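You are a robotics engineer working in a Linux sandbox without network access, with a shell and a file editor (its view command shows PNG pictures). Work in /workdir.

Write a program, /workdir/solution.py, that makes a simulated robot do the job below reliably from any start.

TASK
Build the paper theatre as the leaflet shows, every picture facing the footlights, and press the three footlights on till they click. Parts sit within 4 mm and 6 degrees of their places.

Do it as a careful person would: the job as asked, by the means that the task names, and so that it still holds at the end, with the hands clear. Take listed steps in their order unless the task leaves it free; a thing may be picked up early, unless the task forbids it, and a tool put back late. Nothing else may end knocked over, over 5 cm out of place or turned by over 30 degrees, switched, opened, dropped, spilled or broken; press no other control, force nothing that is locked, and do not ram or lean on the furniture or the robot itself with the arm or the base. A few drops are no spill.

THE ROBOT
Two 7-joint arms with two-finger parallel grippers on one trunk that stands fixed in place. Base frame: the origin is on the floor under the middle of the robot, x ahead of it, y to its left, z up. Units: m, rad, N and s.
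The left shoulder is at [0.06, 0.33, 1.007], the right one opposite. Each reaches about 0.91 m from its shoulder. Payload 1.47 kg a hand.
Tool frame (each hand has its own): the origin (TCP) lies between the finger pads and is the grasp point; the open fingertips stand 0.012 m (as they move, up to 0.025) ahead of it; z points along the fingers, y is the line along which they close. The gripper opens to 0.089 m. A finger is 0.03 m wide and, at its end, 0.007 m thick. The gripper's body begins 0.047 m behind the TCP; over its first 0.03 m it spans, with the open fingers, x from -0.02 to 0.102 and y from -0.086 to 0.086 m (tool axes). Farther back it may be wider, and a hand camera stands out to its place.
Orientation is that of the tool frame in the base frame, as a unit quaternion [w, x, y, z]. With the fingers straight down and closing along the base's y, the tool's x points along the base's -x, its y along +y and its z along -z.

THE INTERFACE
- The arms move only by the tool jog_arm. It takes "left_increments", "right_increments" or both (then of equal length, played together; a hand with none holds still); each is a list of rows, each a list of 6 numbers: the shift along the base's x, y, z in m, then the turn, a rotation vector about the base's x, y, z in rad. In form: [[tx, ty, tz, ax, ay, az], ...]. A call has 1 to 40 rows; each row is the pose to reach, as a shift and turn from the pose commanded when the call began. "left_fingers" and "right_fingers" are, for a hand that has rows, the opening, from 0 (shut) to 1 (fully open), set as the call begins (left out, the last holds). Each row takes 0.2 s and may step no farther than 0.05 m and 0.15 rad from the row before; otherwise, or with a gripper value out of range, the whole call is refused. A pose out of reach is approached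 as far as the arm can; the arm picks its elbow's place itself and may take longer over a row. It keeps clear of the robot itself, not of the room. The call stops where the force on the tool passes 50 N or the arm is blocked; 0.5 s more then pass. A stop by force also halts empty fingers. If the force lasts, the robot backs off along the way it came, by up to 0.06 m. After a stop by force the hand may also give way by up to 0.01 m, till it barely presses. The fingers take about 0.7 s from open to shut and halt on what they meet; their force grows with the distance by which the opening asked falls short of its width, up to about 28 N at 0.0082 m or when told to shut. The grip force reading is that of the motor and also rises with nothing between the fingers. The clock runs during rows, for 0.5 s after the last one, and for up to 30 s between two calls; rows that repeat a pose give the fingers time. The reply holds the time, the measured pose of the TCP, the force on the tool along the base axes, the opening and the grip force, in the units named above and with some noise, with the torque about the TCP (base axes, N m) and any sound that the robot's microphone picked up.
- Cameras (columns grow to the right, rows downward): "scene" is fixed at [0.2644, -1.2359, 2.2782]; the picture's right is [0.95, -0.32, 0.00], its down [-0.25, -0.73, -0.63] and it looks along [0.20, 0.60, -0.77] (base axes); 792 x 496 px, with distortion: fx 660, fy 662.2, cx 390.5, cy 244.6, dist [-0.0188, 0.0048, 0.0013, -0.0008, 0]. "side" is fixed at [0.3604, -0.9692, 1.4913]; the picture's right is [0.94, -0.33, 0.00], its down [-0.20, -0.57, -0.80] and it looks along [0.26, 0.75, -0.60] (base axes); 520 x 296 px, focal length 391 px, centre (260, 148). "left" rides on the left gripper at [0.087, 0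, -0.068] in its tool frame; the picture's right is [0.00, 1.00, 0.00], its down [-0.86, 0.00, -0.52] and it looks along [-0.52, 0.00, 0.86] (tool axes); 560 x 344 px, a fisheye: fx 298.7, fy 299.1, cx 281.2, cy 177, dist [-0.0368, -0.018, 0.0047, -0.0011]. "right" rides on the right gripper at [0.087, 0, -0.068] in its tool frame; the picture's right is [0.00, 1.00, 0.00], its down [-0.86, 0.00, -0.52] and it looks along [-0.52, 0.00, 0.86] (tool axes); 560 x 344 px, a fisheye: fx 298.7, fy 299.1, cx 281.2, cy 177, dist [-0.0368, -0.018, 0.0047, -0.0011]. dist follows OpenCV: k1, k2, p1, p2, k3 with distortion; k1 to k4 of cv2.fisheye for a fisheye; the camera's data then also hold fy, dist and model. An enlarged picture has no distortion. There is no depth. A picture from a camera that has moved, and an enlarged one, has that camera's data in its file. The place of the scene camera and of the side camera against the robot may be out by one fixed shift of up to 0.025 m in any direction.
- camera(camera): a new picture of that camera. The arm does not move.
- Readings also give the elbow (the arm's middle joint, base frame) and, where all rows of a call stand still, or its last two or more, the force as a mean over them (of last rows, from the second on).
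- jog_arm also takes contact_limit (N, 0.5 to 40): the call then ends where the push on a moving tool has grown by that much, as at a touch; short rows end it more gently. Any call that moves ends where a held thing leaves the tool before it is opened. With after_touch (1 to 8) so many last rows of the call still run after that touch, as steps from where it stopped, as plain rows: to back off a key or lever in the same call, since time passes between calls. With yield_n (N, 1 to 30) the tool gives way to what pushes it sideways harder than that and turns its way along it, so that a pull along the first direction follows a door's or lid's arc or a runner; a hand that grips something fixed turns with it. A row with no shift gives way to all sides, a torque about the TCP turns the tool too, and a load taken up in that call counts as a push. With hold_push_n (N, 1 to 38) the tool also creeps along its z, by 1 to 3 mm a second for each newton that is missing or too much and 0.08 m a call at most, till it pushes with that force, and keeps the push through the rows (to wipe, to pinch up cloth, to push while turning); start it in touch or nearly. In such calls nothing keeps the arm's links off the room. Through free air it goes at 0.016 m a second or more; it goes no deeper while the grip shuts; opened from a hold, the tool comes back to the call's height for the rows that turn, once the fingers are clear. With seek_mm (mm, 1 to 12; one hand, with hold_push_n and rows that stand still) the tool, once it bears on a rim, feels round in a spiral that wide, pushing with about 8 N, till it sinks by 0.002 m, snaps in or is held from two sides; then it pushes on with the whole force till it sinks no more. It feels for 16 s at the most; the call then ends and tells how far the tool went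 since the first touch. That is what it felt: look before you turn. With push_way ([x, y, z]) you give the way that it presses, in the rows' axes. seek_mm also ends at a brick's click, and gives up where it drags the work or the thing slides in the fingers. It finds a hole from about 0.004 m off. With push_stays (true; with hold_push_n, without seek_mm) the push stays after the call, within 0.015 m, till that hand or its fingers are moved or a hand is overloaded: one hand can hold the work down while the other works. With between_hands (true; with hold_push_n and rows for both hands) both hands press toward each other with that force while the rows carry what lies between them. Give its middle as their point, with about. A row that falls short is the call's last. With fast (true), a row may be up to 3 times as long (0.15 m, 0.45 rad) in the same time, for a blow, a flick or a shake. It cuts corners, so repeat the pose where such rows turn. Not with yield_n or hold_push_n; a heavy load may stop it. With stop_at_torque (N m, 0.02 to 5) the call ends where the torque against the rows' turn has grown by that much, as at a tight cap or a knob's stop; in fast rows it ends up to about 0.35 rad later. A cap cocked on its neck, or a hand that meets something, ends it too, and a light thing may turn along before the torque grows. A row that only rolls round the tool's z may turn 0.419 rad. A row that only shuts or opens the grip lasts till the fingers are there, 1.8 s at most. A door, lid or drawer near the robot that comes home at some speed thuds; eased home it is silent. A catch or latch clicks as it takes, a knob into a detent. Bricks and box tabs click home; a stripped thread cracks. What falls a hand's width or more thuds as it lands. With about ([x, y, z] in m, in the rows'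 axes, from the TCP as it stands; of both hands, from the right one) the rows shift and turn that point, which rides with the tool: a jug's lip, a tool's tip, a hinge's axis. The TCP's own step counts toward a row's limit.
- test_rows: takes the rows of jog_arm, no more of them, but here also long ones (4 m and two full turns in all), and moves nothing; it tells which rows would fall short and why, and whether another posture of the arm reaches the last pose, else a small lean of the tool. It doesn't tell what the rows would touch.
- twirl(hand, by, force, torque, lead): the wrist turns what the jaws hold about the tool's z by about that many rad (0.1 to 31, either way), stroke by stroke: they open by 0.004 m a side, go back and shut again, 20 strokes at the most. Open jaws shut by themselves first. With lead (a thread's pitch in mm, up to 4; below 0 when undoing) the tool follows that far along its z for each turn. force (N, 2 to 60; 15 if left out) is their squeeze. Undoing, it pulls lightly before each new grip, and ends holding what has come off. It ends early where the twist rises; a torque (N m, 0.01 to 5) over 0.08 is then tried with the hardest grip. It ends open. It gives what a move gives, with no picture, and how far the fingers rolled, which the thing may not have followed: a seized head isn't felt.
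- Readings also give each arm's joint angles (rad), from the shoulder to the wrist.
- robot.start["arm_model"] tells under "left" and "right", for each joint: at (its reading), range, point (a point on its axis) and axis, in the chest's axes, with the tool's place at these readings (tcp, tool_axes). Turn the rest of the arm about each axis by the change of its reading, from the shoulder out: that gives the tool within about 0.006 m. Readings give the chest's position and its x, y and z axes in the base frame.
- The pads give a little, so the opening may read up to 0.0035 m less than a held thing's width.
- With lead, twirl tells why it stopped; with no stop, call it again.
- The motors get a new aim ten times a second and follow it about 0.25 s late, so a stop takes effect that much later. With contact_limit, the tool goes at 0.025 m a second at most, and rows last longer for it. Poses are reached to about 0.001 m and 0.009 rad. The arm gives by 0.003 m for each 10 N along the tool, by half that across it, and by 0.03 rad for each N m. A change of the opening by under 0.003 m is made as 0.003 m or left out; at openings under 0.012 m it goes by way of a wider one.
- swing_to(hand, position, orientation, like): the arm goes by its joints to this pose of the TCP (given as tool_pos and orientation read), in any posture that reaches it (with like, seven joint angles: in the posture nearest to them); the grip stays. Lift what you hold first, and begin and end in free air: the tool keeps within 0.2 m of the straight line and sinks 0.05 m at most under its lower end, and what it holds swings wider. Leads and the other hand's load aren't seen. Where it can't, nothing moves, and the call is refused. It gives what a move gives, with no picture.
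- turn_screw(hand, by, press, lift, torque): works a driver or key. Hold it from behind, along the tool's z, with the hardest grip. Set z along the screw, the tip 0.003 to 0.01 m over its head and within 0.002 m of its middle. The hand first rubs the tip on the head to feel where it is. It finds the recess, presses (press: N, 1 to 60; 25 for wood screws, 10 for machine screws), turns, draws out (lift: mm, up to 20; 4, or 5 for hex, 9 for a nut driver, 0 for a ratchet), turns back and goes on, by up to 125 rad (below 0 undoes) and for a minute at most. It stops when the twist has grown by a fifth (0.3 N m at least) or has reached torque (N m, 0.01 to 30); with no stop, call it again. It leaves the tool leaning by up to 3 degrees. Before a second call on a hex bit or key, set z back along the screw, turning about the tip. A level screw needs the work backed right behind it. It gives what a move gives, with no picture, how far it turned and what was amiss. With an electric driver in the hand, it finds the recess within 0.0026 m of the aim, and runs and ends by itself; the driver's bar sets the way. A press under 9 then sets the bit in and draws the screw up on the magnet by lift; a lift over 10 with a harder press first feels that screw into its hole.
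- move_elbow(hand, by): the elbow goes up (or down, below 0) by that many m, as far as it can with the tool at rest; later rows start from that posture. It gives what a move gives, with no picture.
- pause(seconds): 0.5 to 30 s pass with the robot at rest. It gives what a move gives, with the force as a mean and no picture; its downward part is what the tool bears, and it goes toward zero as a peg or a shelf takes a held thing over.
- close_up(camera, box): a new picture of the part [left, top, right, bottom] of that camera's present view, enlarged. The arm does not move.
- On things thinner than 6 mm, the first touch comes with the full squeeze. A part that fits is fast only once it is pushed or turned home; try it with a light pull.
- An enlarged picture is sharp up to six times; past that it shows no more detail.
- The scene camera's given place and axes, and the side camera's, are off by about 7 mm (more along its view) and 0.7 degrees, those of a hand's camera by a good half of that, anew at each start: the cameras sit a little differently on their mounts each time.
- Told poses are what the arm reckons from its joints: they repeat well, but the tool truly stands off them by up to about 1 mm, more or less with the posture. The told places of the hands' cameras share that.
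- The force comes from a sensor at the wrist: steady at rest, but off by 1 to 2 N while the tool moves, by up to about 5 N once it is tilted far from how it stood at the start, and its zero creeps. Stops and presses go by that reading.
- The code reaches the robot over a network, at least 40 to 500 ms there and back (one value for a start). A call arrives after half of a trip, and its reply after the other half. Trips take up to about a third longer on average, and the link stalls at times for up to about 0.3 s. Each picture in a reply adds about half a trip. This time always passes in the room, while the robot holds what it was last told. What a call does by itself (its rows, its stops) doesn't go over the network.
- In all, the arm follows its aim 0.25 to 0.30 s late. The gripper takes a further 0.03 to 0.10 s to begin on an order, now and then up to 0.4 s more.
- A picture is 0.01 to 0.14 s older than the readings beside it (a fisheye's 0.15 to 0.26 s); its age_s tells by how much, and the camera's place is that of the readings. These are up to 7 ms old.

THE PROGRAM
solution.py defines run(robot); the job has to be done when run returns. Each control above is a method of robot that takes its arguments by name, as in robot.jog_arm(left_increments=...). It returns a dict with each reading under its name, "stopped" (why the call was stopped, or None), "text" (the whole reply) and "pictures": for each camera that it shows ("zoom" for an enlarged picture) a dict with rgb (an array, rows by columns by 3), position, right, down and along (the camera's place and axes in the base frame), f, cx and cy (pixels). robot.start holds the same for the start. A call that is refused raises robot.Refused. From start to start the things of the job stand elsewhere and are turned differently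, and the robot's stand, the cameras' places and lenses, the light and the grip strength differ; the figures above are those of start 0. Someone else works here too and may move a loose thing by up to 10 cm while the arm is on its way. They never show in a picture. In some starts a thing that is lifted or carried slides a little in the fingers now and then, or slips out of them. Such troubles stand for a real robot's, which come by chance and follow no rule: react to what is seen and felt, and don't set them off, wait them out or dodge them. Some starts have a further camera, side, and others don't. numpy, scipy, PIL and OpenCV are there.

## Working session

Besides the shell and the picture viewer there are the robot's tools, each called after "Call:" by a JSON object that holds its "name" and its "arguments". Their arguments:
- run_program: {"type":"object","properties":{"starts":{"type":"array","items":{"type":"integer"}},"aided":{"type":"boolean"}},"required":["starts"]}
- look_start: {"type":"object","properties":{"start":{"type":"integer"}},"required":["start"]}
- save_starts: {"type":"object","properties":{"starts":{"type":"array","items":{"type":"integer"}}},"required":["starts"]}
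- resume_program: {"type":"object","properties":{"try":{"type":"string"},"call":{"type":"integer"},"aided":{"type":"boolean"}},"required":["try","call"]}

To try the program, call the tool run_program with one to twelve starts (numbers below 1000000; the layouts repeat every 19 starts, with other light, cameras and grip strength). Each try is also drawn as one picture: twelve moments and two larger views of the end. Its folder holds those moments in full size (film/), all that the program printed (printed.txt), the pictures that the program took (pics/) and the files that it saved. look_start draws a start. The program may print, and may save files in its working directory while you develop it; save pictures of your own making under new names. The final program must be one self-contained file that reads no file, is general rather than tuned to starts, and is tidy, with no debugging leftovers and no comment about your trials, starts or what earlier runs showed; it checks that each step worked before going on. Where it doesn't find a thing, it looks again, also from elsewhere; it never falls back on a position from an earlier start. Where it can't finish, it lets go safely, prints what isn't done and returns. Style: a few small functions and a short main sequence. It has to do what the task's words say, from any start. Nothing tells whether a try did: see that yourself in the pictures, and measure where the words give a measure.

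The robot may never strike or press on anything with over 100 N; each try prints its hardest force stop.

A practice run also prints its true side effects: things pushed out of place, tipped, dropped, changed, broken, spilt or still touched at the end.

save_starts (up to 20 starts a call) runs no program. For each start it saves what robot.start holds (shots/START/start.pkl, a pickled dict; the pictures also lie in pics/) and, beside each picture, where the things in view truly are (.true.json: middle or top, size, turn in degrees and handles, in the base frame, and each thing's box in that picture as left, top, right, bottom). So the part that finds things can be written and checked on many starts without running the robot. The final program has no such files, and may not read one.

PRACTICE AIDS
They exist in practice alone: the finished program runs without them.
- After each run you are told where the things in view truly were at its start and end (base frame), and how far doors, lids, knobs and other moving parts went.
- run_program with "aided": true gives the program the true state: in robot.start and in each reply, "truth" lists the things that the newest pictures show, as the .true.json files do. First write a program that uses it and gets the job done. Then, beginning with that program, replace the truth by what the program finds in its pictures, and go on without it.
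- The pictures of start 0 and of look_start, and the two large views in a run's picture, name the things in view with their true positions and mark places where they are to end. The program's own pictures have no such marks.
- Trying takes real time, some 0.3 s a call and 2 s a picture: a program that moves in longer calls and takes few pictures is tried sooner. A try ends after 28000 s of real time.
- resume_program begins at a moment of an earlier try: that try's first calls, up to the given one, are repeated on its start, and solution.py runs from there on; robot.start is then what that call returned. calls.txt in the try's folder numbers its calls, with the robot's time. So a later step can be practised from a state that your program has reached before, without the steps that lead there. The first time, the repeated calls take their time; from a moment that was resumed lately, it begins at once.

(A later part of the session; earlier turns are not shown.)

```bash
cd /workdir; ls; wc -l src/*; cat mk.sh; cat ed.py; cat e.py
```

```text
__pycache__
all.txt
both.sh
cal11.pkl
cases.py
design.py
dev.py
e.py
e28.py
ed.py
edrop.py
faces.pkl
ik.py
lg.sh
mk.sh
p1.py
p2.py
p3.py
p4.py
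p5.py
p6.py
p7.py
pics
runs
shapes.py
shots
solution.py
src
src_v1
start0
tab.py
v
x1.py
xlib.py
   83 src/10_head.py
  233 src/20_art.py
  126 src/30_see.py
  146 src/35_seek.py
  172 src/40_hand.py
   88 src/45_grips.py
  177 src/50_job.py
  215 src/60_cards.py
  172 src/70_recover.py
   45 src/80_main.py
   76 src/90_debug.py
   60 src/vis0.py
 1593 total
#!/bin/bash
# mk.sh [job file] : development build; "mk.sh final" leaves out the hooks
cd /workdir
if [ "$1" = final ]; then cat src/[1-8][0-9]_*.py > solution.py
else cat src/[1-8][0-9]_*.py $1 src/90_debug.py > solution.py; fi
python3 -m py_compile solution.py && wc -l solution.py
def sub(f,*pairs):
    import glob
    f=glob.glob('/workdir/src/%s*'%f)[0]; s=open(f).read()
    for a,b in zip(pairs[::2],pairs[1::2]):
        assert a in s,a
        s=s.replace(a,b)
    open(f,'w').write(s)
def between(f,a,b,new):
    import glob
    f=glob.glob('/workdir/src/%s*'%f)[0]; s=open(f).read(); i=s.index(a); j=s.index(b,i) if b else len(s)
    open(f,'w').write(s[:i]+new+s[j:])
FROM=5
def run(robot):
    job=restore(robot,'029_start24/ck405'); hand=job.hands['right']; light=[p for p in job.parts if p.board is not job.stage][0]
    hand.grip=light.grip; stage=job.stage
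    stage.place=pose(*STAGE)
    seat=stage.place@pose(*light.slot)
    log('NOTE',light.name,r6(inv(seat)@hand.tool@inv(hand.grip)))
    job.press(light,seat)
    hand.fingers(light.width + 8)
    hand.move([seat @ pose(0, -2, 26)], hand.grip, step=10)
    job.see_light(light, seat, 7)
STAGE=(585.06,-91.24,770.1,0,0,-87.62)
```

```bash
cd /workdir; cat src/10_head* src/20_art* | cut -c1-200
```

```text
"""Build the paper theatre as its leaflet shows.

The hand cameras are calibrated on the stage, the racks are drawn within reach and the stage is
turned to face the robot. Then the parts go in, in the leaflet's order: one hand carries a part by
its faces while the camera of the other measures how it hangs and checks that it is seated.

Lengths are in mm and angles in degrees. A pose is a 4 x 4 matrix. In the frame of every piece of
the kit x points to the audience's right, y away from the audience and z up.
"""
from contextlib import suppress
from functools import cache, partial
from itertools import islice, product

import cv2
import numpy as np
from numpy.linalg import inv, norm
from scipy.fft import fftshift, irfft2, rfft2
from scipy.optimize import least_squares, linear_sum_assignment
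from scipy.spatial import KDTree
from scipy.spatial.transform import Rotation


# ---------------------------------------------------------------------------------------- geometry

def pose(x=0.0, y=0.0, z=0.0, rx=0.0, ry=0.0, rz=0.0):
    matrix = np.eye(4)
    matrix[:3, :3] = Rotation.from_rotvec([rx, ry, rz], degrees=True).as_matrix()
    matrix[:3, 3] = x, y, z
    return matrix


def poses(numbers):
    """Many poses at once, from rows of six numbers."""
    matrices = np.tile(np.eye(4), (len(numbers), 1, 1))
    matrices[:, :3, :3] = Rotation.from_rotvec(numbers[:, 3:], degrees=True).as_matrix()
    matrices[:, :3, 3] = numbers[:, :3]
    return matrices


def six(matrix):
    """The six numbers from which pose() makes this matrix."""
    return np.r_[matrix[:3, 3], Rotation.from_matrix(matrix[:3, :3]).as_rotvec(degrees=True)]


def apply(matrix, points):
    return np.asarray(points, float) @ matrix[:3, :3].T + matrix[:3, 3]


def unit(vector):
    return np.asarray(vector, float) / norm(vector)


def yaw(matrix):
    return np.degrees(np.arctan2(matrix[1, 0], matrix[0, 0]))


def apart(a, b, point=(0, 0, 0)):
    """How far two poses are from each other: the distance at a point of theirs, and the angle."""
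    return norm(apply(a, point) - apply(b, point)), norm(six(inv(a) @ b)[3:])


def blend(a, b, share):
    return a @ pose(*six(inv(a) @ b) * share)


def turned(matrix, pivot, turn):
    """The pose after a turn (a rotation vector in the base frame) about a point."""
    return pose(*pivot, *turn) @ pose(*-np.asarray(pivot)) @ matrix


def turn_between(a, b):
    """The shortest turn that takes one direction into another."""
    return Rotation.align_vectors([b], [a])[0].as_rotvec(degrees=True)


def at_height(matrix, z):
    return pose(z=z - matrix[2, 3]) @ matrix


def box(x, y, z):
    return np.array([(a, b, c) for a in x for b in y for c in z], float)


# ----------------------------------------------------------------------------------------- the kit

LONG_SLOTS = [(0, 68), (0, 95)]  # the backdrop's, in the stage and in the rack
FINGERTIP = 24.6  # how far the shut fingers reach beyond the tool's origin

COLOURS = dict(card=(172, 158, 132), leaf=(70, 92, 46), fir=(38, 68, 46), bark=(86, 54, 34),
               rust=(146, 78, 30), gold=(156, 118, 42), red=(126, 34, 36), blue=(56, 76, 104),
               grey=(116, 110, 106), night=(32, 42, 76), hill=(52, 72, 70), white=(215, 210, 200),
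               table=(100, 125, 113), beech=(212, 160, 98), walnut=(104, 76, 66),
               birch=(226, 202, 160), slot=(50, 32, 18))

# Each picture is a list of "colour x,z x,z ..." shapes, painted in turn; the first is the outline.
# Two pairs are an ellipse (middle, radii). A "*" adds the mirror image of the points before it.
PICTURES = {
    "backdrop": """night 88,0 88,124 *; blue 88,0 88,84 *; hill 88,0 88,50 *; fir 88,0 88,33 *;
        card 19.5,98 12,12""",
    "pine": """card 20,0 17,9 22,16 19,26 20,33 17,43 18,49 14,64 11,77 1,114 *; bark 3,5 3,20 *;
        leaf 19,0 14,5 5,7 *; fir 3,18 21,17 13,33 19,33 12,49 17,49 10,63 13,63 8,76 10,76 0,112 *""",
    "oak": """card -20,0 21,0 19,6 1,11 -1,17 -1,52 13,71 22,74 27,84 22,107 12,112 -5,113 -16,109
        -20,99 -22,80 -20,71 -14,66 -13,14; bark -16,4 -12,17 -13,68 -3,68 -3,60 8,73 12,73 -3,53
        -3,17 1,6; leaf 19,0 14,5 5,7 *; rust -6,80 15,13; gold -5,99 14,13; rust 13,85 13,12;
        rust 11,100 11,10""",
    "pillar": """card -16,0 16,0 16,20 13,25 17,41 15,53 24,82 31,123 7,123 7,130 4,132 -4,132 -7,130
        -7,123 -16,123; red 10,19 10,123 29,123 22,82 13,52 16,40; gold 15,0 15,18 *;
        gold 15,113 15,123 *""",
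    "cottage": """card -23,0 23,0 23,25 29,30 19,48 19,58 10,58 7,53 -16,53 -29,30 -23,25;
        red 27,30 15,51 *; bark 11,51 17,48 17,57 11,57; blue 5,0 5,21 *; gold -14,17 4,5;
        gold 14,17 4,5""",
    "deer": """card -23,0 23,0 18,9 17,22 20,35 14,39 -5,40 -9,46 -4,58 -8,65 -22,65 -25,46 -18,37
        -16,9; leaf 22,0 16,5 5,7 *; rust 1,29 17,8; rust -15,32 -16,45 -10,47 -6,35; rust -16,47 7,4;
        rust -13,4 -11,24 -4,24 -4,4 -7,4 -8,22 -10,4; rust 7,4 7,24 14,24 16,4 13,4 11,22 10,4""",
    "fern": """card 21,0 18,8 23,25 15,33 1,35 *; leaf 19,0 10,7 17,13 22,25 19,25 8,14 13,31 10,32
        3,16 2,33 *""",
    "fox": """card -20,0 20,0 14,9 14,24 20,29 12,35 10,42 -1,42 -4,30 -9,26 -16,30 -19,24 -16,8;
        leaf 18,0 14,5 5,7 *; rust 2,14 9,12; rust -10,14 7,10; rust -1,25 0,41 4,35 8,41 10,34 19,29
        8,25; card 6,18 3,7; card -14,24 3,3""",
    "toadstool": """card 16,0 12,9 15,18 14,25 8,31 1,33 *; leaf 15,0 11,5 4,7 *; card 3,2 3,18 *;
        red 14,18 12,25 7,30 1,32 *""",
    "hare": """card -17,0 17,0 15,15 8,21 2,24 1,40 -10,40 -12,28 -15,21 -12,12; leaf 15,0 11,5 4,7 *;
        grey 3,11 10,8; grey -7,20 6,5; grey -7,31 2,7; grey -2,31 2,7""",
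    "crest": """gold 43,0 38,8 26,14 16,17 13,24 8,29 1,31 *; red 0,15 10,10;
        card 0,11 4,9 3,14 7,17 2,18 0,22 *""",
    "footlight": "birch 0,0 10,10; gold 0,0 7.5,7.5; white 0,0.3 5.7,5.7",
}


class Sprite:
    """A flat picture of a thing, to be sought in the cameras' pictures."""

    def __init__(self, shapes, cell, plane, weights=(1, 1, 1), border=0):
        self.cell, self.plane, self.weights = cell, plane, np.float32(weights)
        corners = np.vstack([points for _, points in shapes])
        self.low, self.high = corners.min(0) - border, corners.max(0) + border
        self.size = np.ceil((self.high - self.low) / cell).astype(int)
        canvas = np.full((*4 * self.size[::-1], 4), (*COLOURS["slot"], 0), np.uint8)
        for colour, points in shapes:
            pixels = np.round(((points - self.low) * 4 / cell - 0.5) * 16).astype(np.int32)
            cv2.fillPoly(canvas, [pixels], COLOURS[colour] + (255,), shift=4)
        small = cv2.resize(canvas, tuple(self.size), interpolation=cv2.INTER_AREA)
        self.rgb, self.mask = small[..., :3].astype(np.float32), small[..., 3] == 255

    def grid(self, margin=0):
        """The middles of the cells in the thing's frame, with so many more cells all round."""
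        x, y = np.meshgrid(*[np.arange(-margin, n + margin) + 0.5 for n in self.size])
        return apply(self.plane, self.cell * np.dstack([x, y, 0 * x]) + (*self.low, 0))


def shapes_of(text, mirrored=False):
    shapes = []
    for shape in text.split(";"):
        colour, *words = shape.split()
        points = np.array([word.split(",") for word in words if word != "*"], float)
        if words[-1] == "*":
            points = np.vstack([points, points[::-1] * (-1, 1)])
        elif len(points) == 2:
            angles = np.radians(np.arange(0, 360, 15))
            points = points[0] + points[1] * np.c_[np.cos(angles), np.sin(angles)]
        shapes.append((colour, points * (-1 if mirrored else 1, 1)))
    return shapes


def rectangle(x, y, width, depth):
    return (x, y) + np.array([(-1, -1), (1, -1), (1, 1), (-1, 1)]) * (width / 2, depth / 2)


def edges_of(corners, z, spacing=4):
    """Points along a level outline, each followed by the direction to the left of the outline."""
    rows = []
    for a, b in zip(corners, np.roll(corners, -1, 0)):
        count = int(norm(b - a) / spacing) + 1
        x, y = unit(b - a)
        rows += [(*a + (b - a) * (i + 0.5) / count, z, -y, x, 0) for i in range(count)]
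    return np.array(rows)


class Board:
    """A block with slots; its frame lies in the middle of its top."""

    def __init__(self, name, colour, size, slots, full=False, tint=(1, -0.5, 0), ground="table"):
        self.name, self.size, self.slots = name, np.array(size), slots
        self.tint = tint  # the mix of red, green and blue in which its top stands out
        self.corners = np.c_[rectangle(0, 0, *size), np.zeros(4)]
        self.holes = {slot: rectangle(*slot, 90.8 if slot in LONG_SLOTS else 24.8, 3.4)
                      for slot in slots if not full}
        shapes = [(ground, rectangle(0, 0, *self.size + 44)), (colour, rectangle(0, 0, *size))]
        self.sprite = Sprite(shapes + [("slot", hole) for hole in self.holes.values()], 3, pose())
        self.outline = edges_of(self.corners[:, :2], 0)
        if full:  # the tall cards hide its back
            self.sprite.mask &= self.sprite.grid()[..., 1] < 70
            self.outline = self.outline[self.outline[:, 1] < 110]
        self.place = None

    def edges(self):
        return np.vstack([self.outline, *[edges_of(hole[::-1], -1.2) for hole in self.holes.values()]])


class Part:
    """A piece to be put in. It stands at its spot on a board: first its rack, at last the stage."""
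    board = spot = holder = None

    @property
    def place(self):
        return self.board.place @ self.spot

    def lay(self, place):
        """Note that it is at this place, and in no hand."""
        self.spot, self.holder = inv(self.board.place) @ place, None

    def is_solid(self, width):
        """Whether it bears a hard grip where it is this wide: on its faces, not from edge to edge."""
        return width < self.width + 5


class Card(Part):
    """A cut-out; its frame lies where its tab begins."""
    width, depth = 3, 14  # its thickness, and how far it goes in
    period = 0  # the length after which its print repeats

    def __init__(self, name, hand, slot, fingertip, lean, pitch=0.0):
        self.name, self.hand, self.slot = name, hand, slot
        self.sprite = sprite = Sprite(self.shapes(), 0.5, pose(y=-self.width / 2, rx=90))
        self.height, self.tip = sprite.high[1], fingertip[1]
        self.grip = pose(fingertip[0], 0, self.tip, ry=lean) @ from_above(hand)
        self.tilt = pose(z=-2, rx=pitch) @ pose(z=2)  # how it is held as it goes in
        self.drop = max(0, 12 - 23 / max(pitch, 1))  # how far a pitched card slides by itself
        inside = sprite.grid()[::8, ::8][sprite.mask[::8, ::8]]
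        front = np.vstack([inside, apply(sprite.plane, edges_of(self.shapes()[1][1], 0, 2)[:, :3]),
                           apply(sprite.plane, edges_of(self.shapes()[0][1], 0, 2)[:, :3])])
        self.points, self.middle = np.vstack([front, front * (1, -1, 1)]), inside.mean(0) * (1, 0, 1)

    def shapes(self):
        tab = 45 if self.slot in LONG_SLOTS else 12
        text = f"card {tab - 2},-14 {tab},-12 {tab},0 *;" + PICTURES[self.name.split()[-1]]
        return shapes_of(text, self.name.startswith("right"))

    def sides(self):
        """The shapes that each side shows, and its plane."""
        blank = [("card", points * (-1, 1)) for _, points in self.shapes()]
        return [(self.shapes(), self.sprite.plane), (blank, pose(rz=180) @ self.sprite.plane)]


class Beam(Card):
    """The beam is carried like a card; its frame lies in its underside."""
    width, depth, period, spot = 16, 9, 22.6, pose(0, 35)

    def shapes(self):
        x = np.linspace(-113, 113, 161)
        swags = np.c_[x, 15.3 - 9.9 * np.abs(np.sin(np.pi * x / self.period))]
        dots = "".join(f"; card {self.period * (k + 0.5)},13.5 1.5,1.5" for k in range(-5, 5))
        bands = "red 114,0 114,20 *; gold 113,1.4 113,2.9 *; gold 113,17.1 113,18.6 *"
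        return shapes_of(bands + dots) + [("gold", np.vstack([swags + (0, 0.6), swags[::-1] - (0, 0.6)]))]

    def sides(self):
        top = shapes_of("red 114,-8 114,8 *") + [("slot", rectangle(0, 0, 24.8, 3.4))]
        bottom = top[:1] + [("slot", rectangle(x, 0, 16, 4)) for x in (-94, 94)]
        return [(self.shapes(), self.sprite.plane), (top, pose(z=20)), (bottom, pose(rx=180)),
                (self.shapes()[:1], pose(rz=180) @ self.sprite.plane)]


def from_above(hand):
    """The tool with its shut fingertips at the origin, closing along y, its camera inward."""
    return pose(z=FINGERTIP) @ (pose(rx=180) if hand == "left" else pose(ry=180))


class Footlight(Part):
    """It is held by the fingers' lower corners, from the front, so that the hand stays clear of the
    beam and its camera looks straight down on it."""
    hand, width, height, tip = "right", 15, 21, 7
    grip = pose(z=tip, rz=-90) @ pose(ry=52) @ pose(-10.5, 0, -4) @ from_above(hand)
    sprite = Sprite(shapes_of(PICTURES["footlight"]), 0.3, pose(z=10), weights=(0, 1, 0))
    points = box((-7, 0, 7), (-7, 0, 7), (3, 10, 19))

    def __init__(self, name, x):
        self.name, self.spot, self.slot = name, pose(x, -88), (x, -68)


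def unpack():
    """The stage, each hand's rack, the beam's top, and the parts in the leaflet's order."""
    stage = Board("stage", "beech", (230, 164), [
        (0, 68), (-60, 42), (-5, 42), (60, 42), (-72, 16), (26, 16), (72, 16), (-60, -10),
        (-14, -10), (60, -10), (-94, -36), (-38, -36), (30, -36), (94, -36)])
    racks = {
        "left": Board("dark rack", "walnut", (250, 240), [
            (0, 95), (-75, 35), (-5, 35), (75, 35), (-75, -30), (0, -30), (75, -30), (-75, -85),
            (30, -85)], full=True, tint=(1, -1.3, 0)),
        "right": Board("pale rack", "birch", (250, 240), [
            (-65, 95), (10, 95), (80, 95), (-70, -30), (0, -30), (70, -30)], full=True)}
    # Each grip leans so that the hand passes the card's neighbours in the rack and on the stage.
    parts = [Card("backdrop", "left", (0, 68), (0, 108), -40, pitch=-0.7),
             Card("cottage", "right", (-5, 42), (8, 47), 0, pitch=12),
             Card("left pine", "left", (-60, 42), (0, 90), -20),
             Card("right pine", "right", (60, 42), (0, 90), -15),
             Card("deer", "left", (26, 16), (-10, 50), -20, pitch=4.5),
             Card("right oak", "left", (72, 16), (0, 98), -42),
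             Card("left oak", "right", (-72, 16), (0, 96), 0),
             Card("fox", "left", (-14, -10), (4, 29), -10),
             Card("left fern", "left", (-60, -10), (-8, 22), -47, pitch=3),
             Card("right fern", "right", (60, -10), (8, 22), 45, pitch=3),
             Card("toadstool", "right", (-38, -36), (0, 20), 15),
             Card("hare", "left", (30, -36), (-1, 26), -22),
             Card("left pillar", "left", (-94, -36), (3, 108), -20),
             Card("right pillar", "right", (94, -36), (-3, 108), 0),
             Beam("beam", "right", (0, -36, 123), (0, 5), 0),
             Card("crest", "left", (0, -36, 143), (0, 17), -30),
             Footlight("left footlight", -55),
             Footlight("middle footlight", 0),
             Footlight("right footlight", 55)]
    beam = Board("beam", "red", (228, 16), [(0, 0)], tint=(1, -1.3, 0), ground="birch")
    for part in parts:
        part.board = racks[part.hand]
    return stage, racks, beam, parts
```

```bash
cd /workdir; cat src/30_see*
```

```text
# ------------------------------------------------------------------------------------------ seeing

CAMERA = pose(87, 0, -68, ry=-31.15) @ pose(rz=90)  # a hand's camera in its tool frame, as told
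FINGER_SIDE = pose(x=15, ry=90)  # the plane of the fingers' sides that face the camera
FINGER_EDGES = np.array(  # their outer edges and ends in that plane, when they are wide open
    [row for s in (-1, 1) for k in np.linspace(0, 1, 6)
     for row in ((-8 * k, 51.9 * s, 0, 0, -s, 0), (-9.9, (47.5 + 2.5 * k) * s, 0, 1, 0, 0))])


class View:
    """A picture and the pose of the camera that took it."""

    def __init__(self, picture, camera):
        self.picture, self.camera = picture, camera
        self.rgb = cv2.GaussianBlur(picture["rgb"].astype(np.float32), (0, 0), 0.7)

    def pixels(self, points):
        lens = self.picture
        local = apply(inv(self.camera), points)
        across, depth = local[..., :2], local[..., 2:]
        scale = 1 / np.maximum(depth, 1)
        if lens.get("model") == "fisheye":
            radius = norm(across, axis=-1, keepdims=True) + 1e-9
            angle = np.arctan2(radius, depth)
            scale = angle * np.polyval([*lens["dist"][::-1], 1], angle ** 2) / radius
        focal = lens["f"], lens.get("fy", lens["f"])
        return across * scale * focal + (lens["cx"] - 0.5, lens["cy"] - 0.5)

    def colours(self, points):
        """The colours seen at a grid of points; NaN where they lie outside the picture."""
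        pixels = self.pixels(points).astype(np.float32)
        return cv2.remap(self.rgb, pixels, None, cv2.INTER_LINEAR, borderValue=(np.nan,) * 3)


def features(rgb):
    """What pictures are compared by: red against the table's green, yellow against blue, light."""
    red, green, blue = np.log(np.moveaxis(rgb, -1, 0) + 20)
    return np.dstack([0.5 * np.tanh((red - green + 0.05) / 0.15), green - blue, (red + green) / 2])


def match(view, sprite, places, span, mask=True):
    """The best score and place of a sprite, shifted in its plane by up to span from the places."""
    margin = int(span / sprite.cell)
    grid, mask = sprite.grid(margin), (sprite.mask & mask).astype(np.uint8)
    sought, best = features(sprite.rgb) * sprite.weights, (-1.0, places[0])
    for place in places:
        seen = view.colours(apply(place, grid))
        seen[np.isnan(seen).any(2)] = COLOURS["grey"]
        scores = cv2.matchTemplate(features(seen) * sprite.weights, sought, cv2.TM_CCOEFF_NORMED, mask=mask)
        _, score, _, at = cv2.minMaxLoc(np.where(np.abs(scores) < 1, scores, 0))
        if score > best[0]:
            shift = sprite.plane[:3, :2] @ (np.subtract(at, margin) * sprite.cell)
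            best = score, place @ pose(*shift)
    return best


def locate(view, sprite, place, span, roll, mask=True):
    """The score and place of an upright sprite within a shift of span and that roll of the place."""
    for step, span in ((roll / 4, span), (roll / 20, 2)):
        score, place = match(view, sprite, [place @ pose(ry=step * k) for k in range(-4, 5)], span, mask)
    return score, place


def edge_hits(view, edges, tint, place, reach):
    """The edge points that show within reach of this place: the points, their pixels, and the
    factors that turn a miss in pixels into mm across the edge."""
    points, inward = edges[:, :3], edges[:, 3:]
    along = np.cross(inward, (0, 0, 1))
    offsets = np.arange(-reach - 0.6, reach + 0.61, 0.15)
    lines = points[:, None] + offsets[:, None] * inward[:, None]
    seen = np.mean([view.colours(apply(place, lines + k * along[:, None])) for k in (-1, 0, 1)], 0)
    shade = seen @ tint
    rise = np.nan_to_num(shade[:, 8:] - shade[:, :-8])
    peak, rows = rise[:, 1:-1].argmax(1) + 1, np.arange(len(edges))
    before, top, after = (rise[rows, peak + k] for k in (-1, 0, 1))
    sharp = (top > before) & (top > after) & (top > 1.5 + 0.1 * np.abs(shade[rows, peak + 8]))
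    offset = offsets[peak + 4] + 0.075 * (before - after) / np.minimum(before - 2 * top + after, -1e-6)
    found = (points + offset[:, None] * inward)[sharp]
    pixels = view.pixels(apply(place, found))
    normal = (view.pixels(apply(place, found + along[sharp])) - pixels)[:, ::-1] * (1, -1)
    per_mm = ((view.pixels(apply(place, found + inward[sharp])) - pixels) * normal).sum(1)
    return edges[sharp], pixels, normal / per_mm[:, None]


def misses(view, place, hits):
    edges, pixels, factors = hits
    return ((view.pixels(apply(place, edges[:, :3])) - pixels) * factors).sum(1)


def fit(view, board, place, free=(0, 1, 5)):
    """The board's place refined on its edges, or None if they are not near there. free names those
    of the six numbers of a pose that may change."""
    basis = np.eye(6)[list(free)]
    for reach in (12, 5, 2, 1):
        hits = edge_hits(view, board.edges(), board.tint, place, reach)
        if len(hits[0]) < 25:
            return None
        step = least_squares(lambda x: misses(view, place @ pose(*x @ basis), hits),
                             np.zeros(len(free)), loss="cauchy", f_scale=reach / 6)
        place = place @ pose(*step.x @ basis)
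    enough = np.abs(hits[0][np.abs(step.fun) < 0.8, 3:5]).sum(0) >= board.size[::-1] / 10
    return place if enough.all() else None


def solve_mount(sightings, stage):
    """A camera's pose on its mount and the stage's place, from pairs of a view and the place that
    the stage seemed to have in it. The open fingers, seen in each view, steady the result."""
    guess = pose(*sightings[0][1][:3, 3], rz=yaw(sightings[0][1]))
    marks = [(view, edge_hits(view, stage.edges(), stage.tint, place, 1), None)
             for view, place in sightings]

    def all_misses(x):
        back, place = inv(pose(*x[:6])), guess @ pose(*x[6:9], rz=x[9])
        return np.concatenate([
            misses(view, view.camera @ back @ inv(view.camera) @ place, hits) if fixed is None
            else 2 * misses(view, view.camera @ back @ fixed, hits) for view, hits, fixed in marks])

    x = least_squares(all_misses, np.zeros(10)).x
    fixed = inv(CAMERA) @ FINGER_SIDE
    for view, _ in sightings:
        place = view.camera @ inv(pose(*x[:6])) @ fixed
        marks.append((view, edge_hits(view, FINGER_EDGES, (-1, -1, -1), place, 2), fixed))
    x = least_squares(all_misses, x, loss="soft_l1", f_scale=0.4).x
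    return pose(*x[:6]), guess @ pose(*x[6:9], rz=x[9])
```

```bash
cd /workdir; cat src/35_seek* src/40_hand* src/45_grips*
```

```text
# --------------------------------------------------------------------- seeing a part that lies anyhow

CELL = 2  # the step at which a part's sides are compared with pictures
P = dict(front=(1.5, 1.5, 1, 0.3), back=(0, 0, 0.5, 1), tol=0.15, lam=1, blam=3, btol=0.04, sigma=1.6, bias=0.08)


def soften(rgb):
    """A picture's features and the strength of its edges, blurred so that a near miss still counts."""
    rise = np.hypot(*np.gradient(np.log(rgb + 20), axis=(0, 1))).max(2)
    return cv2.GaussianBlur(np.dstack([features(rgb), rise ** 2 / (rise ** 2 + 0.04 ** 2)]), (0, 0), P['sigma'])


class SoftView:
    """A softened view that knows how far off the other parts are, which may hide the one sought."""

    def __init__(self, view, others):
        self.view, self.eye, self.soft = view, view.camera[:3, 3], soften(view.rgb)
        self.depth = np.full(view.rgb.shape[:2], 1e4, np.float32)
        pixels = view.pixels(others).round().astype(int)[:, ::-1].clip(0, np.subtract(self.depth.shape, 1))
        np.minimum.at(self.depth, tuple(pixels.T), norm(others - self.eye, axis=1))
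        self.depth = cv2.morphologyEx(self.depth, cv2.MORPH_OPEN, np.ones((9, 9)))

    def at(self, points):
        """What is seen toward each point of a grid, and whether the point itself is in sight."""
        pixels = self.view.pixels(points).astype(np.float32)
        seen = cv2.remap(self.soft, pixels, None, cv2.INTER_LINEAR, borderMode=cv2.BORDER_REPLICATE)
        return seen, cv2.remap(self.depth, pixels, None, cv2.INTER_NEAREST) > norm(points - self.eye, axis=2)


class Side:
    """One side of a part, as it would look in a softened picture. A printed side is told by its
    print; a blank one by its outline and its even colour."""

    def __init__(self, shapes, plane):
        self.blank = len({colour for colour, _ in shapes} - {"slot"}) == 1
        self.weights = np.float32(P['back'] if self.blank else P['front'])
        sprite = Sprite(shapes, CELL / 4, plane, border=2.5)
        self.frame = plane @ pose(*(sprite.low + sprite.high) / 2)
        self.grid, inside = sprite.grid()[::4, ::4], np.uint8(sprite.mask)
        self.mask = (cv2.dilate(inside, np.ones((5, 5))) if self.blank else inside)[::4, ::4] > 0
        self.core = cv2.erode(inside, np.ones((11, 11)))[::4, ::4][self.mask] > 0
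        if not self.blank:
            sprite.rgb[~sprite.mask] = COLOURS["grey"]
        self.look = soften(cv2.GaussianBlur(sprite.rgb, (0, 0), 0.7))[::4, ::4]

    def likeness(self, view, places):
        """How much the view looks like this side at each of the places, and how well it sees it."""
        seen, shown = view.at(self.grid[self.mask] @ places[:, :3, :3].swapaxes(1, 2) + places[:, None, :3, 3])
        look, share = self.look[self.mask], shown / (shown.sum(1, keepdims=True) + 1e-3)
        if self.blank:
            off_colour = (norm((seen - look)[..., :2] - (0.02, -0.04), axis=2) * share)[:, self.core].sum(1) / self.core.mean()
            off_colour = P['blam'] * np.maximum(0, off_colour - P['btol']) + P['bias']
        else:
            off_colour = norm((share[:, None] @ (seen - look))[:, 0, :2], axis=1)
            off_colour = P['lam'] * np.maximum(0, off_colour - P['tol'])
        seen, look = ((each - share[:, None] @ each) * self.weights for each in (seen, look))
        both, spread, own = (np.einsum("ijk,ijk,ij->i", a, b, share) for a, b in ((seen, look), (seen, seen), (look, look)))
        eye = (inv(places @ self.frame) @ (*view.eye, 1))[:, :3]
        squarely = np.clip(eye[:, 2] / norm(eye, axis=1) - 0.2, 0, 0.5)
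        return both / np.sqrt((spread + 0.01) * (own + 0.001)) - off_colour, squarely * shown.mean(1) ** 1.5

    def sightings(self, view, near):
        """For each way that this side may be turned: its best score in the view, and the two places
        of the part that look like this from the camera. Their distance from it is left open."""
        size = 160
        screen = pose(*near, *turn_between((0, 0, 1), view.eye - near))
        y, x = CELL * (np.mgrid[:size, :size] - size // 2)
        spots = apply(screen, np.dstack([x, y, 0 * x]))
        seen = np.moveaxis(view.at(spots)[0] * self.weights, 2, 0)
        seen = rfft2([*seen, (seen ** 2).sum(0)])
        tilts = [(0, 0), *[(a, 38) for a in range(0, 180, 45)], *[(a, 58) for a in range(0, 180, 30)]]
        for axis, tilt in tilts:
            for spin in np.arange(0, 360, 420 / max(self.mask.shape)):
                twins = [pose(rz=axis) @ pose(rx=angle) @ pose(rz=spin) for angle in (tilt, -tilt)]
                corner = apply(twins[0] @ inv(self.frame), self.grid[0, 0])[:2]
                warp = np.c_[twins[0][:2, :2], corner / CELL + size // 2], (size, size)
                mask = cv2.warpAffine(np.float32(self.mask), *warp).round()
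                look = cv2.warpAffine(self.look * self.weights, *warp)
                look = np.moveaxis(look - look[mask > 0].mean(0), 2, 0) * mask
                *sums, squares = irfft2(seen * rfft2(mask).conj())
                spread = np.sqrt(squares - np.square(sums).sum(0) / mask.sum() + 0.01 * mask.sum())
                scores = irfft2((seen[:4] * rfft2(look).conj()).sum(0)) / spread / norm(look)
                _, score, _, at = cv2.minMaxLoc(fftshift(scores))
                there = turned(screen, view.eye, turn_between(near - view.eye, spots[at[::-1]] - view.eye))
                yield score, there[:3, 3], [there @ twin @ inv(self.frame) for twin in twins]


class Search:
    """Finds the whole pose of a part from several views of it."""

    def __init__(self, part, views, others):
        self.part, self.views = part, [SoftView(view, others) for view in views]
        self.sides = [Side(*side) for side in part.sides()]
        self.random = np.random.default_rng(0)

    def scores(self, places):
        total, weights = np.zeros(len(places)), 0.12
        for view in self.views:
            for side in self.sides:
                if (inv(places @ side.frame) @ (*view.eye, 1))[:, 2].max() > 30:
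                    score, weight = side.likeness(view, places)
                    total, weights = total + score * weight, weights + weight
        return total / weights

    def best(self, places):
        return places[self.scores(np.array(places)).argmax()]

    def refine(self, place, rounds, frame=None, spread=(2, 2, 2, 6, 6, 6)):
        """The best score and place nearby, by drawing ever closer round the best of random tries.
        They spread along and about the axes of a frame, given in the part's own."""
        frame = pose(*self.part.middle) if frame is None else frame
        mean, scatter = np.zeros(6), np.diag(np.square(spread))
        for _ in range(rounds):
            steps = np.vstack([mean, self.random.multivariate_normal(mean, scatter, 35)])
            places = place @ frame @ poses(steps) @ inv(frame)
            scores = self.scores(places)
            best = np.argsort(-scores)[:7]
            scatter = 0.6 * scatter + 0.4 * (steps[best] - mean).T @ (steps[best] - mean) / len(best)
            mean = steps[best].mean(0)
        return scores[best[0]], places[best[0]]

    def guesses(self, view, near):
        """Rough places from one view, each at the distance that suits all views best."""
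        for side in self.sides[:2]:
            spots = []
            for _, spot, twins in sorted(side.sightings(view, near), key=lambda each: -each[0]):
                if len(spots) < 8 and sum(norm(spot - other) < 20 for other in spots) < 2:
                    spots.append(spot)
                    ray = spot - view.eye
                    shifts = [ray * (near[2] + z - spot[2]) / ray[2] for z in range(-32, 80, 2)]
                    for place in twins:
                        yield self.best([pose(*shift) @ place for shift in shifts])

    def around(self, near, possible):
        """The best score and place near a point, of those places that are possible."""
        def best_of(places, rounds, count):
            found = [self.refine(place, rounds) for place in places]
            return [place for _, place in sorted(found, key=lambda each: -each[0] - possible(each[1]))[:count]]

        places = [place for view in self.views for place in self.guesses(view, near)]
        places = best_of(best_of(places, 4, 20), 8, 14)
        self.found = [(self.scores(p[None])[0], p) for p in places if possible(p)]; places = places[:3]
        place, = best_of([place @ pose(k * self.part.period) for place in places for k in (-1, 0, 1)], 14, 1)
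        return self.scores(place[None])[0] * possible(place), place


# ------------------------------------------------------------------------------------------ moving

REACH = 640  # the most that an arm is stretched, from shoulder to wrist
EASY_POSTURE = [0, -0.6, 0, 2.3, 0, 1.4, -2.3]  # the elbow up, the wrist free to turn outward
NUDGES = [(0, 0), (0, 1.5), (0, -1.5), (2.5, 0), (-2.5, 0)]


class Trouble(Exception):
    """A step that did not work."""


class Hand:
    def __init__(self, robot, name):
        self.robot, self.name, self.side = robot, name, 1 if name == "left" else -1
        self.shoulder = 1000 * np.add(robot.start["arm_model"][name]["point"][0],
                                      robot.start["chest position"])
        self.mount = pose()  # the camera's true pose against its told one
        self.grip = None  # the tool's pose in the frame of the part that it holds
        self.read(robot.start)

    def read(self, reply, asked=None):
        """Take in a reply. The pose last asked for, if it was reached, tells better than the
        measured one what the next rows will count from."""
        w, *xyz = reply[f"{self.name}_orientation"]
        turn = Rotation.from_quat([*xyz, w]).as_rotvec(degrees=True)
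        self.tool = pose(*np.multiply(reply[f"{self.name}_tool_pos"], 1000), *turn)
        reached = asked is not None and not reply["stopped"] and max(apart(asked, self.tool)) < 2.5
        self.asked = blend(asked, self.tool, 0.3) if reached else self.tool
        self.gap = 1000 * reply[f"{self.name}_grip_width"]
        self.reply = reply

    def excess(self, tool):
        """By how much a pose of the tool lies out of reach."""
        x, y, z = apply(inv(tool), self.shoulder)
        return np.hypot(np.hypot(x, y) - 76, z + 247) - REACH

    def within_reach(self, place, grip):
        """The tool's pose for a held thing's place, leaning to the shoulder as far as it has to."""
        tool, pivot = place @ grip, place[:3, 3]
        axis = unit(np.cross(apply(tool, (0, 0, -247)) - pivot, self.shoulder - pivot))
        for _ in range(12):
            if self.excess(tool) > 0.1:
                tool = turned(tool, pivot, axis * min(self.excess(tool) / 7, 6))
        return tool

    def steps(self, a, b, grip, step):
        start, end = self.within_reach(a, grip), self.within_reach(b, grip)
        distance, angle = apart(start, end)
        if distance <= step and angle <= min(step / 2, 7):
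            return [end]
        middle = blend(a, b, 0.5)
        return self.steps(a, middle, grip, step) + self.steps(middle, b, grip, step)

    def rows(self, tools):
        rows = [[*(tool - self.asked)[:3, 3] / 1000, *np.radians(six(tool @ inv(self.asked))[3:])]
                for tool in tools]
        return {f"{self.name}_increments": np.round(rows, 6).tolist()}

    def play(self, tools, gap=None, **options):
        """Run through poses of the tool, one a row; False if the arm was stopped on the way."""
        if gap is not None:
            options[f"{self.name}_fingers"] = gap / 89
        for first in range(0, len(tools), 40):
            some = tools[first:first + 40]
            self.read(self.robot.jog_arm(**self.rows(some), **options), some[-1])
            if self.reply["stopped"]:
                return False
        return True

    def move(self, places, grip, step=42, **options):
        """Take a frame through the places in straight lines; grip is the tool's pose in it."""
        tools = []
        for a, b in zip([self.tool @ inv(grip), *places], places):
            tools += self.steps(a, b, grip, step)
            tools.append(tools[-1])
        free = self.play(tools, **options)
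        if "out of reach" in self.reply["text"] and apart(self.tool, tools[-1])[0] > 4:
            raise Trouble(f"the {self.name} arm did not reach its aim")
        if not free and "contact_limit" not in options:
            raise Trouble(self.reply["stopped"])
        return free

    def rest(self):
        self.read(self.robot.pause(seconds=0.5), self.asked)

    def fingers(self, gap):
        self.play([self.asked] * 2, gap)

    def holds(self):
        return self.gap > 1 and self.reply[f"{self.name}_gripper_force"] > 4

    def shut(self, part, place, width):
        """Grip a part that is at this place: its faces hard, its edges too lightly to buckle it."""
        opening = self.gap
        if part.is_solid(width):
            self.fingers(0)
            caught = -2 < self.gap - width < 1.5
        else:
            for gap in np.arange(width + 5, width - 9, -1.5):
                self.fingers(gap + 5.5)
                self.fingers(gap)
                if caught := self.holds() and self.gap > gap + 0.4:
                    break
        if not caught:
            self.fingers(opening)
            raise Trouble(f"the fingers missed the {part.name}")
        part.holder, self.grip = self, inv(place) @ self.tool

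    def insert(self, seat, grip, depth):
        """Lower a held part into its seat. Where it bears on the rim, try a little to the side."""
        for nudge in NUDGES:
            self.move([seat @ pose(*nudge, depth + 4)], grip, step=10)
            for _ in range(2):
                self.move([seat @ pose(*nudge)], grip, step=4, contact_limit=7)
                height = (inv(seat) @ self.tool @ inv(grip))[2, 3]
                log('IN', r6(inv(seat) @ self.tool @ inv(grip)))
                if height < 2:
                    return True
            if height < depth - 5:
                return True
        return False

    def settle(self, seat, grip):
        """Bring a part that is in its seat exactly over it, so that it does not lean."""
        for _ in range(4):
            x, y, z = (inv(seat) @ self.tool @ inv(grip))[:3, 3]
            if abs(y) < 0.5:
                return
            self.move([seat @ pose(x, 0, z)], grip)

    def swing(self, tool):
        """Go to a pose in free air by the joints. Where no way is found, unwind the wrist first."""
        tool = self.within_reach(tool, pose())
        x, y, z, w = Rotation.from_matrix(tool[:3, :3]).as_quat()
        order = dict(hand=self.name, position=(tool[:3, 3] / 1000).tolist(), orientation=[w, x, y, z])
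        for _ in range(2):
            with suppress(self.robot.Refused):
                return self.read(self.robot.swing_to(**order, like=EASY_POSTURE))
            roll = -90 - np.degrees(self.reply[f"{self.name}_joint angles"][6])
            self.move([self.tool @ pose(rz=roll * share) for share in (0.5, 1)], pose())
        raise Trouble(f"the {self.name} arm finds no way to its aim")

    def reaches(self, tools):
        return "fall short" not in self.robot.test_rows(**self.rows(tools))["text"]

    def park(self):
        self.swing(pose(360, 450 * self.side, 1070, rz=70 * self.side) @ pose(ry=180))

    def aim(self, point, distance, heading, slant, **options):
        """Point the camera at a point. It looks toward heading, counted outward from straight
        ahead, and by slant off straight down."""
        place = pose(*point, rz=self.side * heading) @ pose(ry=180 - slant) @ pose(rz=90)
        self.move([place], pose(z=-distance) @ inv(CAMERA), **options)

    def look(self, points=None):
        """A new view from this hand's camera, enlarged on the points if any are given."""
        if points is None:
            picture = self.robot.camera(camera=self.name)["pictures"][self.name]
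        else:
            wide = self.robot.start["pictures"][self.name]
            pixels = View(wide, self.tool @ CAMERA @ self.mount).pixels(points)
            size = np.array(wide["rgb"].shape[1::-1])
            low = np.clip(pixels.min(0) - 12, 0, size - 40)
            high = np.clip(pixels.max(0) + 12, low + 40, size)
            part = [int(value) for value in (*low, *high)]
            picture = self.robot.close_up(camera=self.name, box=part)["pictures"]["zoom"]
        told = self.tool @ CAMERA
        axes = np.c_[picture["right"], picture["down"], picture["along"]]
        told[:3, :3] = Rotation.from_matrix(axes).as_matrix()
        return View(picture, told @ self.mount)


# ------------------------------------------------------------------- gripping a part that lies anyhow

ROOM = 12  # by how much the fingers open wider than what they are to take


def fingertip(gap):
    return np.sqrt(55 ** 2 - (gap / 2 - 8) ** 2) - 29.8


def overlap(tool, gap, points, margin=2):
    """How deep each point lies in the hand or in the way that it came by; below 0 if clear."""
    half, tip = gap / 2, fingertip(gap)
    low, high, wide, front = np.transpose([[
        (-15, 15, half + 7, tip), (-9, 9, half + 14, tip - 6), (-13, 13, half + 25, tip - 24),
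        (-9, 9, half + 50, -32), (-24, 24, 52, -45), (0, 106, 17, -56), (-63, 42, 50, -80)]])
    x, y, z = apply(inv(tool), points).T
    inside = (low - margin < x) & (x < high + margin) & (np.abs(y) < wide + margin)
    return np.where(inside, front, -np.inf).max(0) - z


def hand_points(tool, gap):
    points = np.mgrid[-65:110:5, -95:96:5, -125:26:5].reshape(3, -1).T
    between = (np.abs(points[:, 1]) < gap / 2 - 2) & (points[:, 2] > -30)
    return apply(tool, points[(overlap(pose(), gap, points) > -2) & ~between])


def grip_on(part, turn, lane, depth):
    """The fingers so turned, so far to the side and so deep over a part: how poor a hold that is,
    the tool's pose and the width held. None if the part would not stay in them."""
    points = apply(inv(turn), part.points - part.middle)
    x, y, z = points.T
    end = z[np.abs(x - lane) < 15].min() + depth
    held, nearly = ((np.abs(x - lane) < 15 + more) & (z < end + more) for more in (0, 3))
    low, width = y[held].min(), np.ptp(y[held])
    touched = [points[held & (np.abs(y - level) < 1)][:, ::2] for level in (low, low + width)]
    a, b = (spots[norm(spots, axis=1).argmin()] for spots in touched)
    if abs(turn[1, 1]) > 0.5:
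        firm = np.ptp(x[held & (z < end - 3)]) > 12
        flaw = 0.3 * norm(a) - 2 * depth
    else:
        firm = 15 < width < 72 and np.ptp(y[nearly]) < width + 4 and norm(a - b) < width / 3
        flaw = 50 + width / 5 + sum(norm(spot) + 0.4 * abs(spot[0] - lane) for spot in (a, b)) - 2 * depth
    if firm:
        return flaw, pose(*part.middle) @ turn @ pose(lane, low + width / 2, end - fingertip(width)), width


@cache
def face_grips(part):
    grips = []
    for spin, flip in product(range(0, 360, 15), (0, 180)):
        turn = pose(ry=spin) @ pose(rz=flip)
        x = apply(inv(turn), part.points - part.middle)[:, 0]
        lanes = np.arange(x.min() + 4, x.max() - 3, 6)
        grips += [grip_on(part, turn, lane, depth) for lane, depth in product(lanes, (8, 12, 17))]
    return [grip for grip in grips if grip]


@cache
def edge_grips(part):
    turns = [pose(ry=spin) @ pose(rz=90) @ pose(ry=pitch)
             for spin, pitch in product(range(0, 360, 15), np.arange(0, 360, 22.5))]
    grips = [grip_on(part, *way) for way in product(turns, (-14, -7, 0, 7, 14), (2.4, 6, 12))]
    return [grip for grip in grips if grip]


def free_grips(grips, obstacles, cost):
    """Those grips at which the hand meets no obstacle, the best first, each with its width."""
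    for _, grip, width in sorted(grips, key=lambda each: each[0] + cost(each[1])):
        if overlap(grip, width + ROOM, obstacles).max() < 0:
            yield grip, width


def next_grip(part):
    """How the other hand is to take a held part. The part's own hand takes it as nearly as it can by
    the part's own grip; the other one takes it from opposite, and leaves that grip free if it can."""
    giver = part.holder
    taken, way = hand_points(giver.grip, giver.gap), part.grip[:3, 2]
    if giver.name == part.hand:
        grips, way = face_grips(part), -way
        choices = np.vstack([taken, hand_points(part.grip, part.width + ROOM)]), taken
    else:
        grips, choices = [(-100, part.grip, part.width), *face_grips(part)], [taken]
    for obstacles in choices:
        for grip, _ in free_grips(grips, obstacles, lambda grip: -60 * grip[:3, 2] @ way):
            return grip
    raise Trouble(f"there is no room for both hands on the {part.name}")
```

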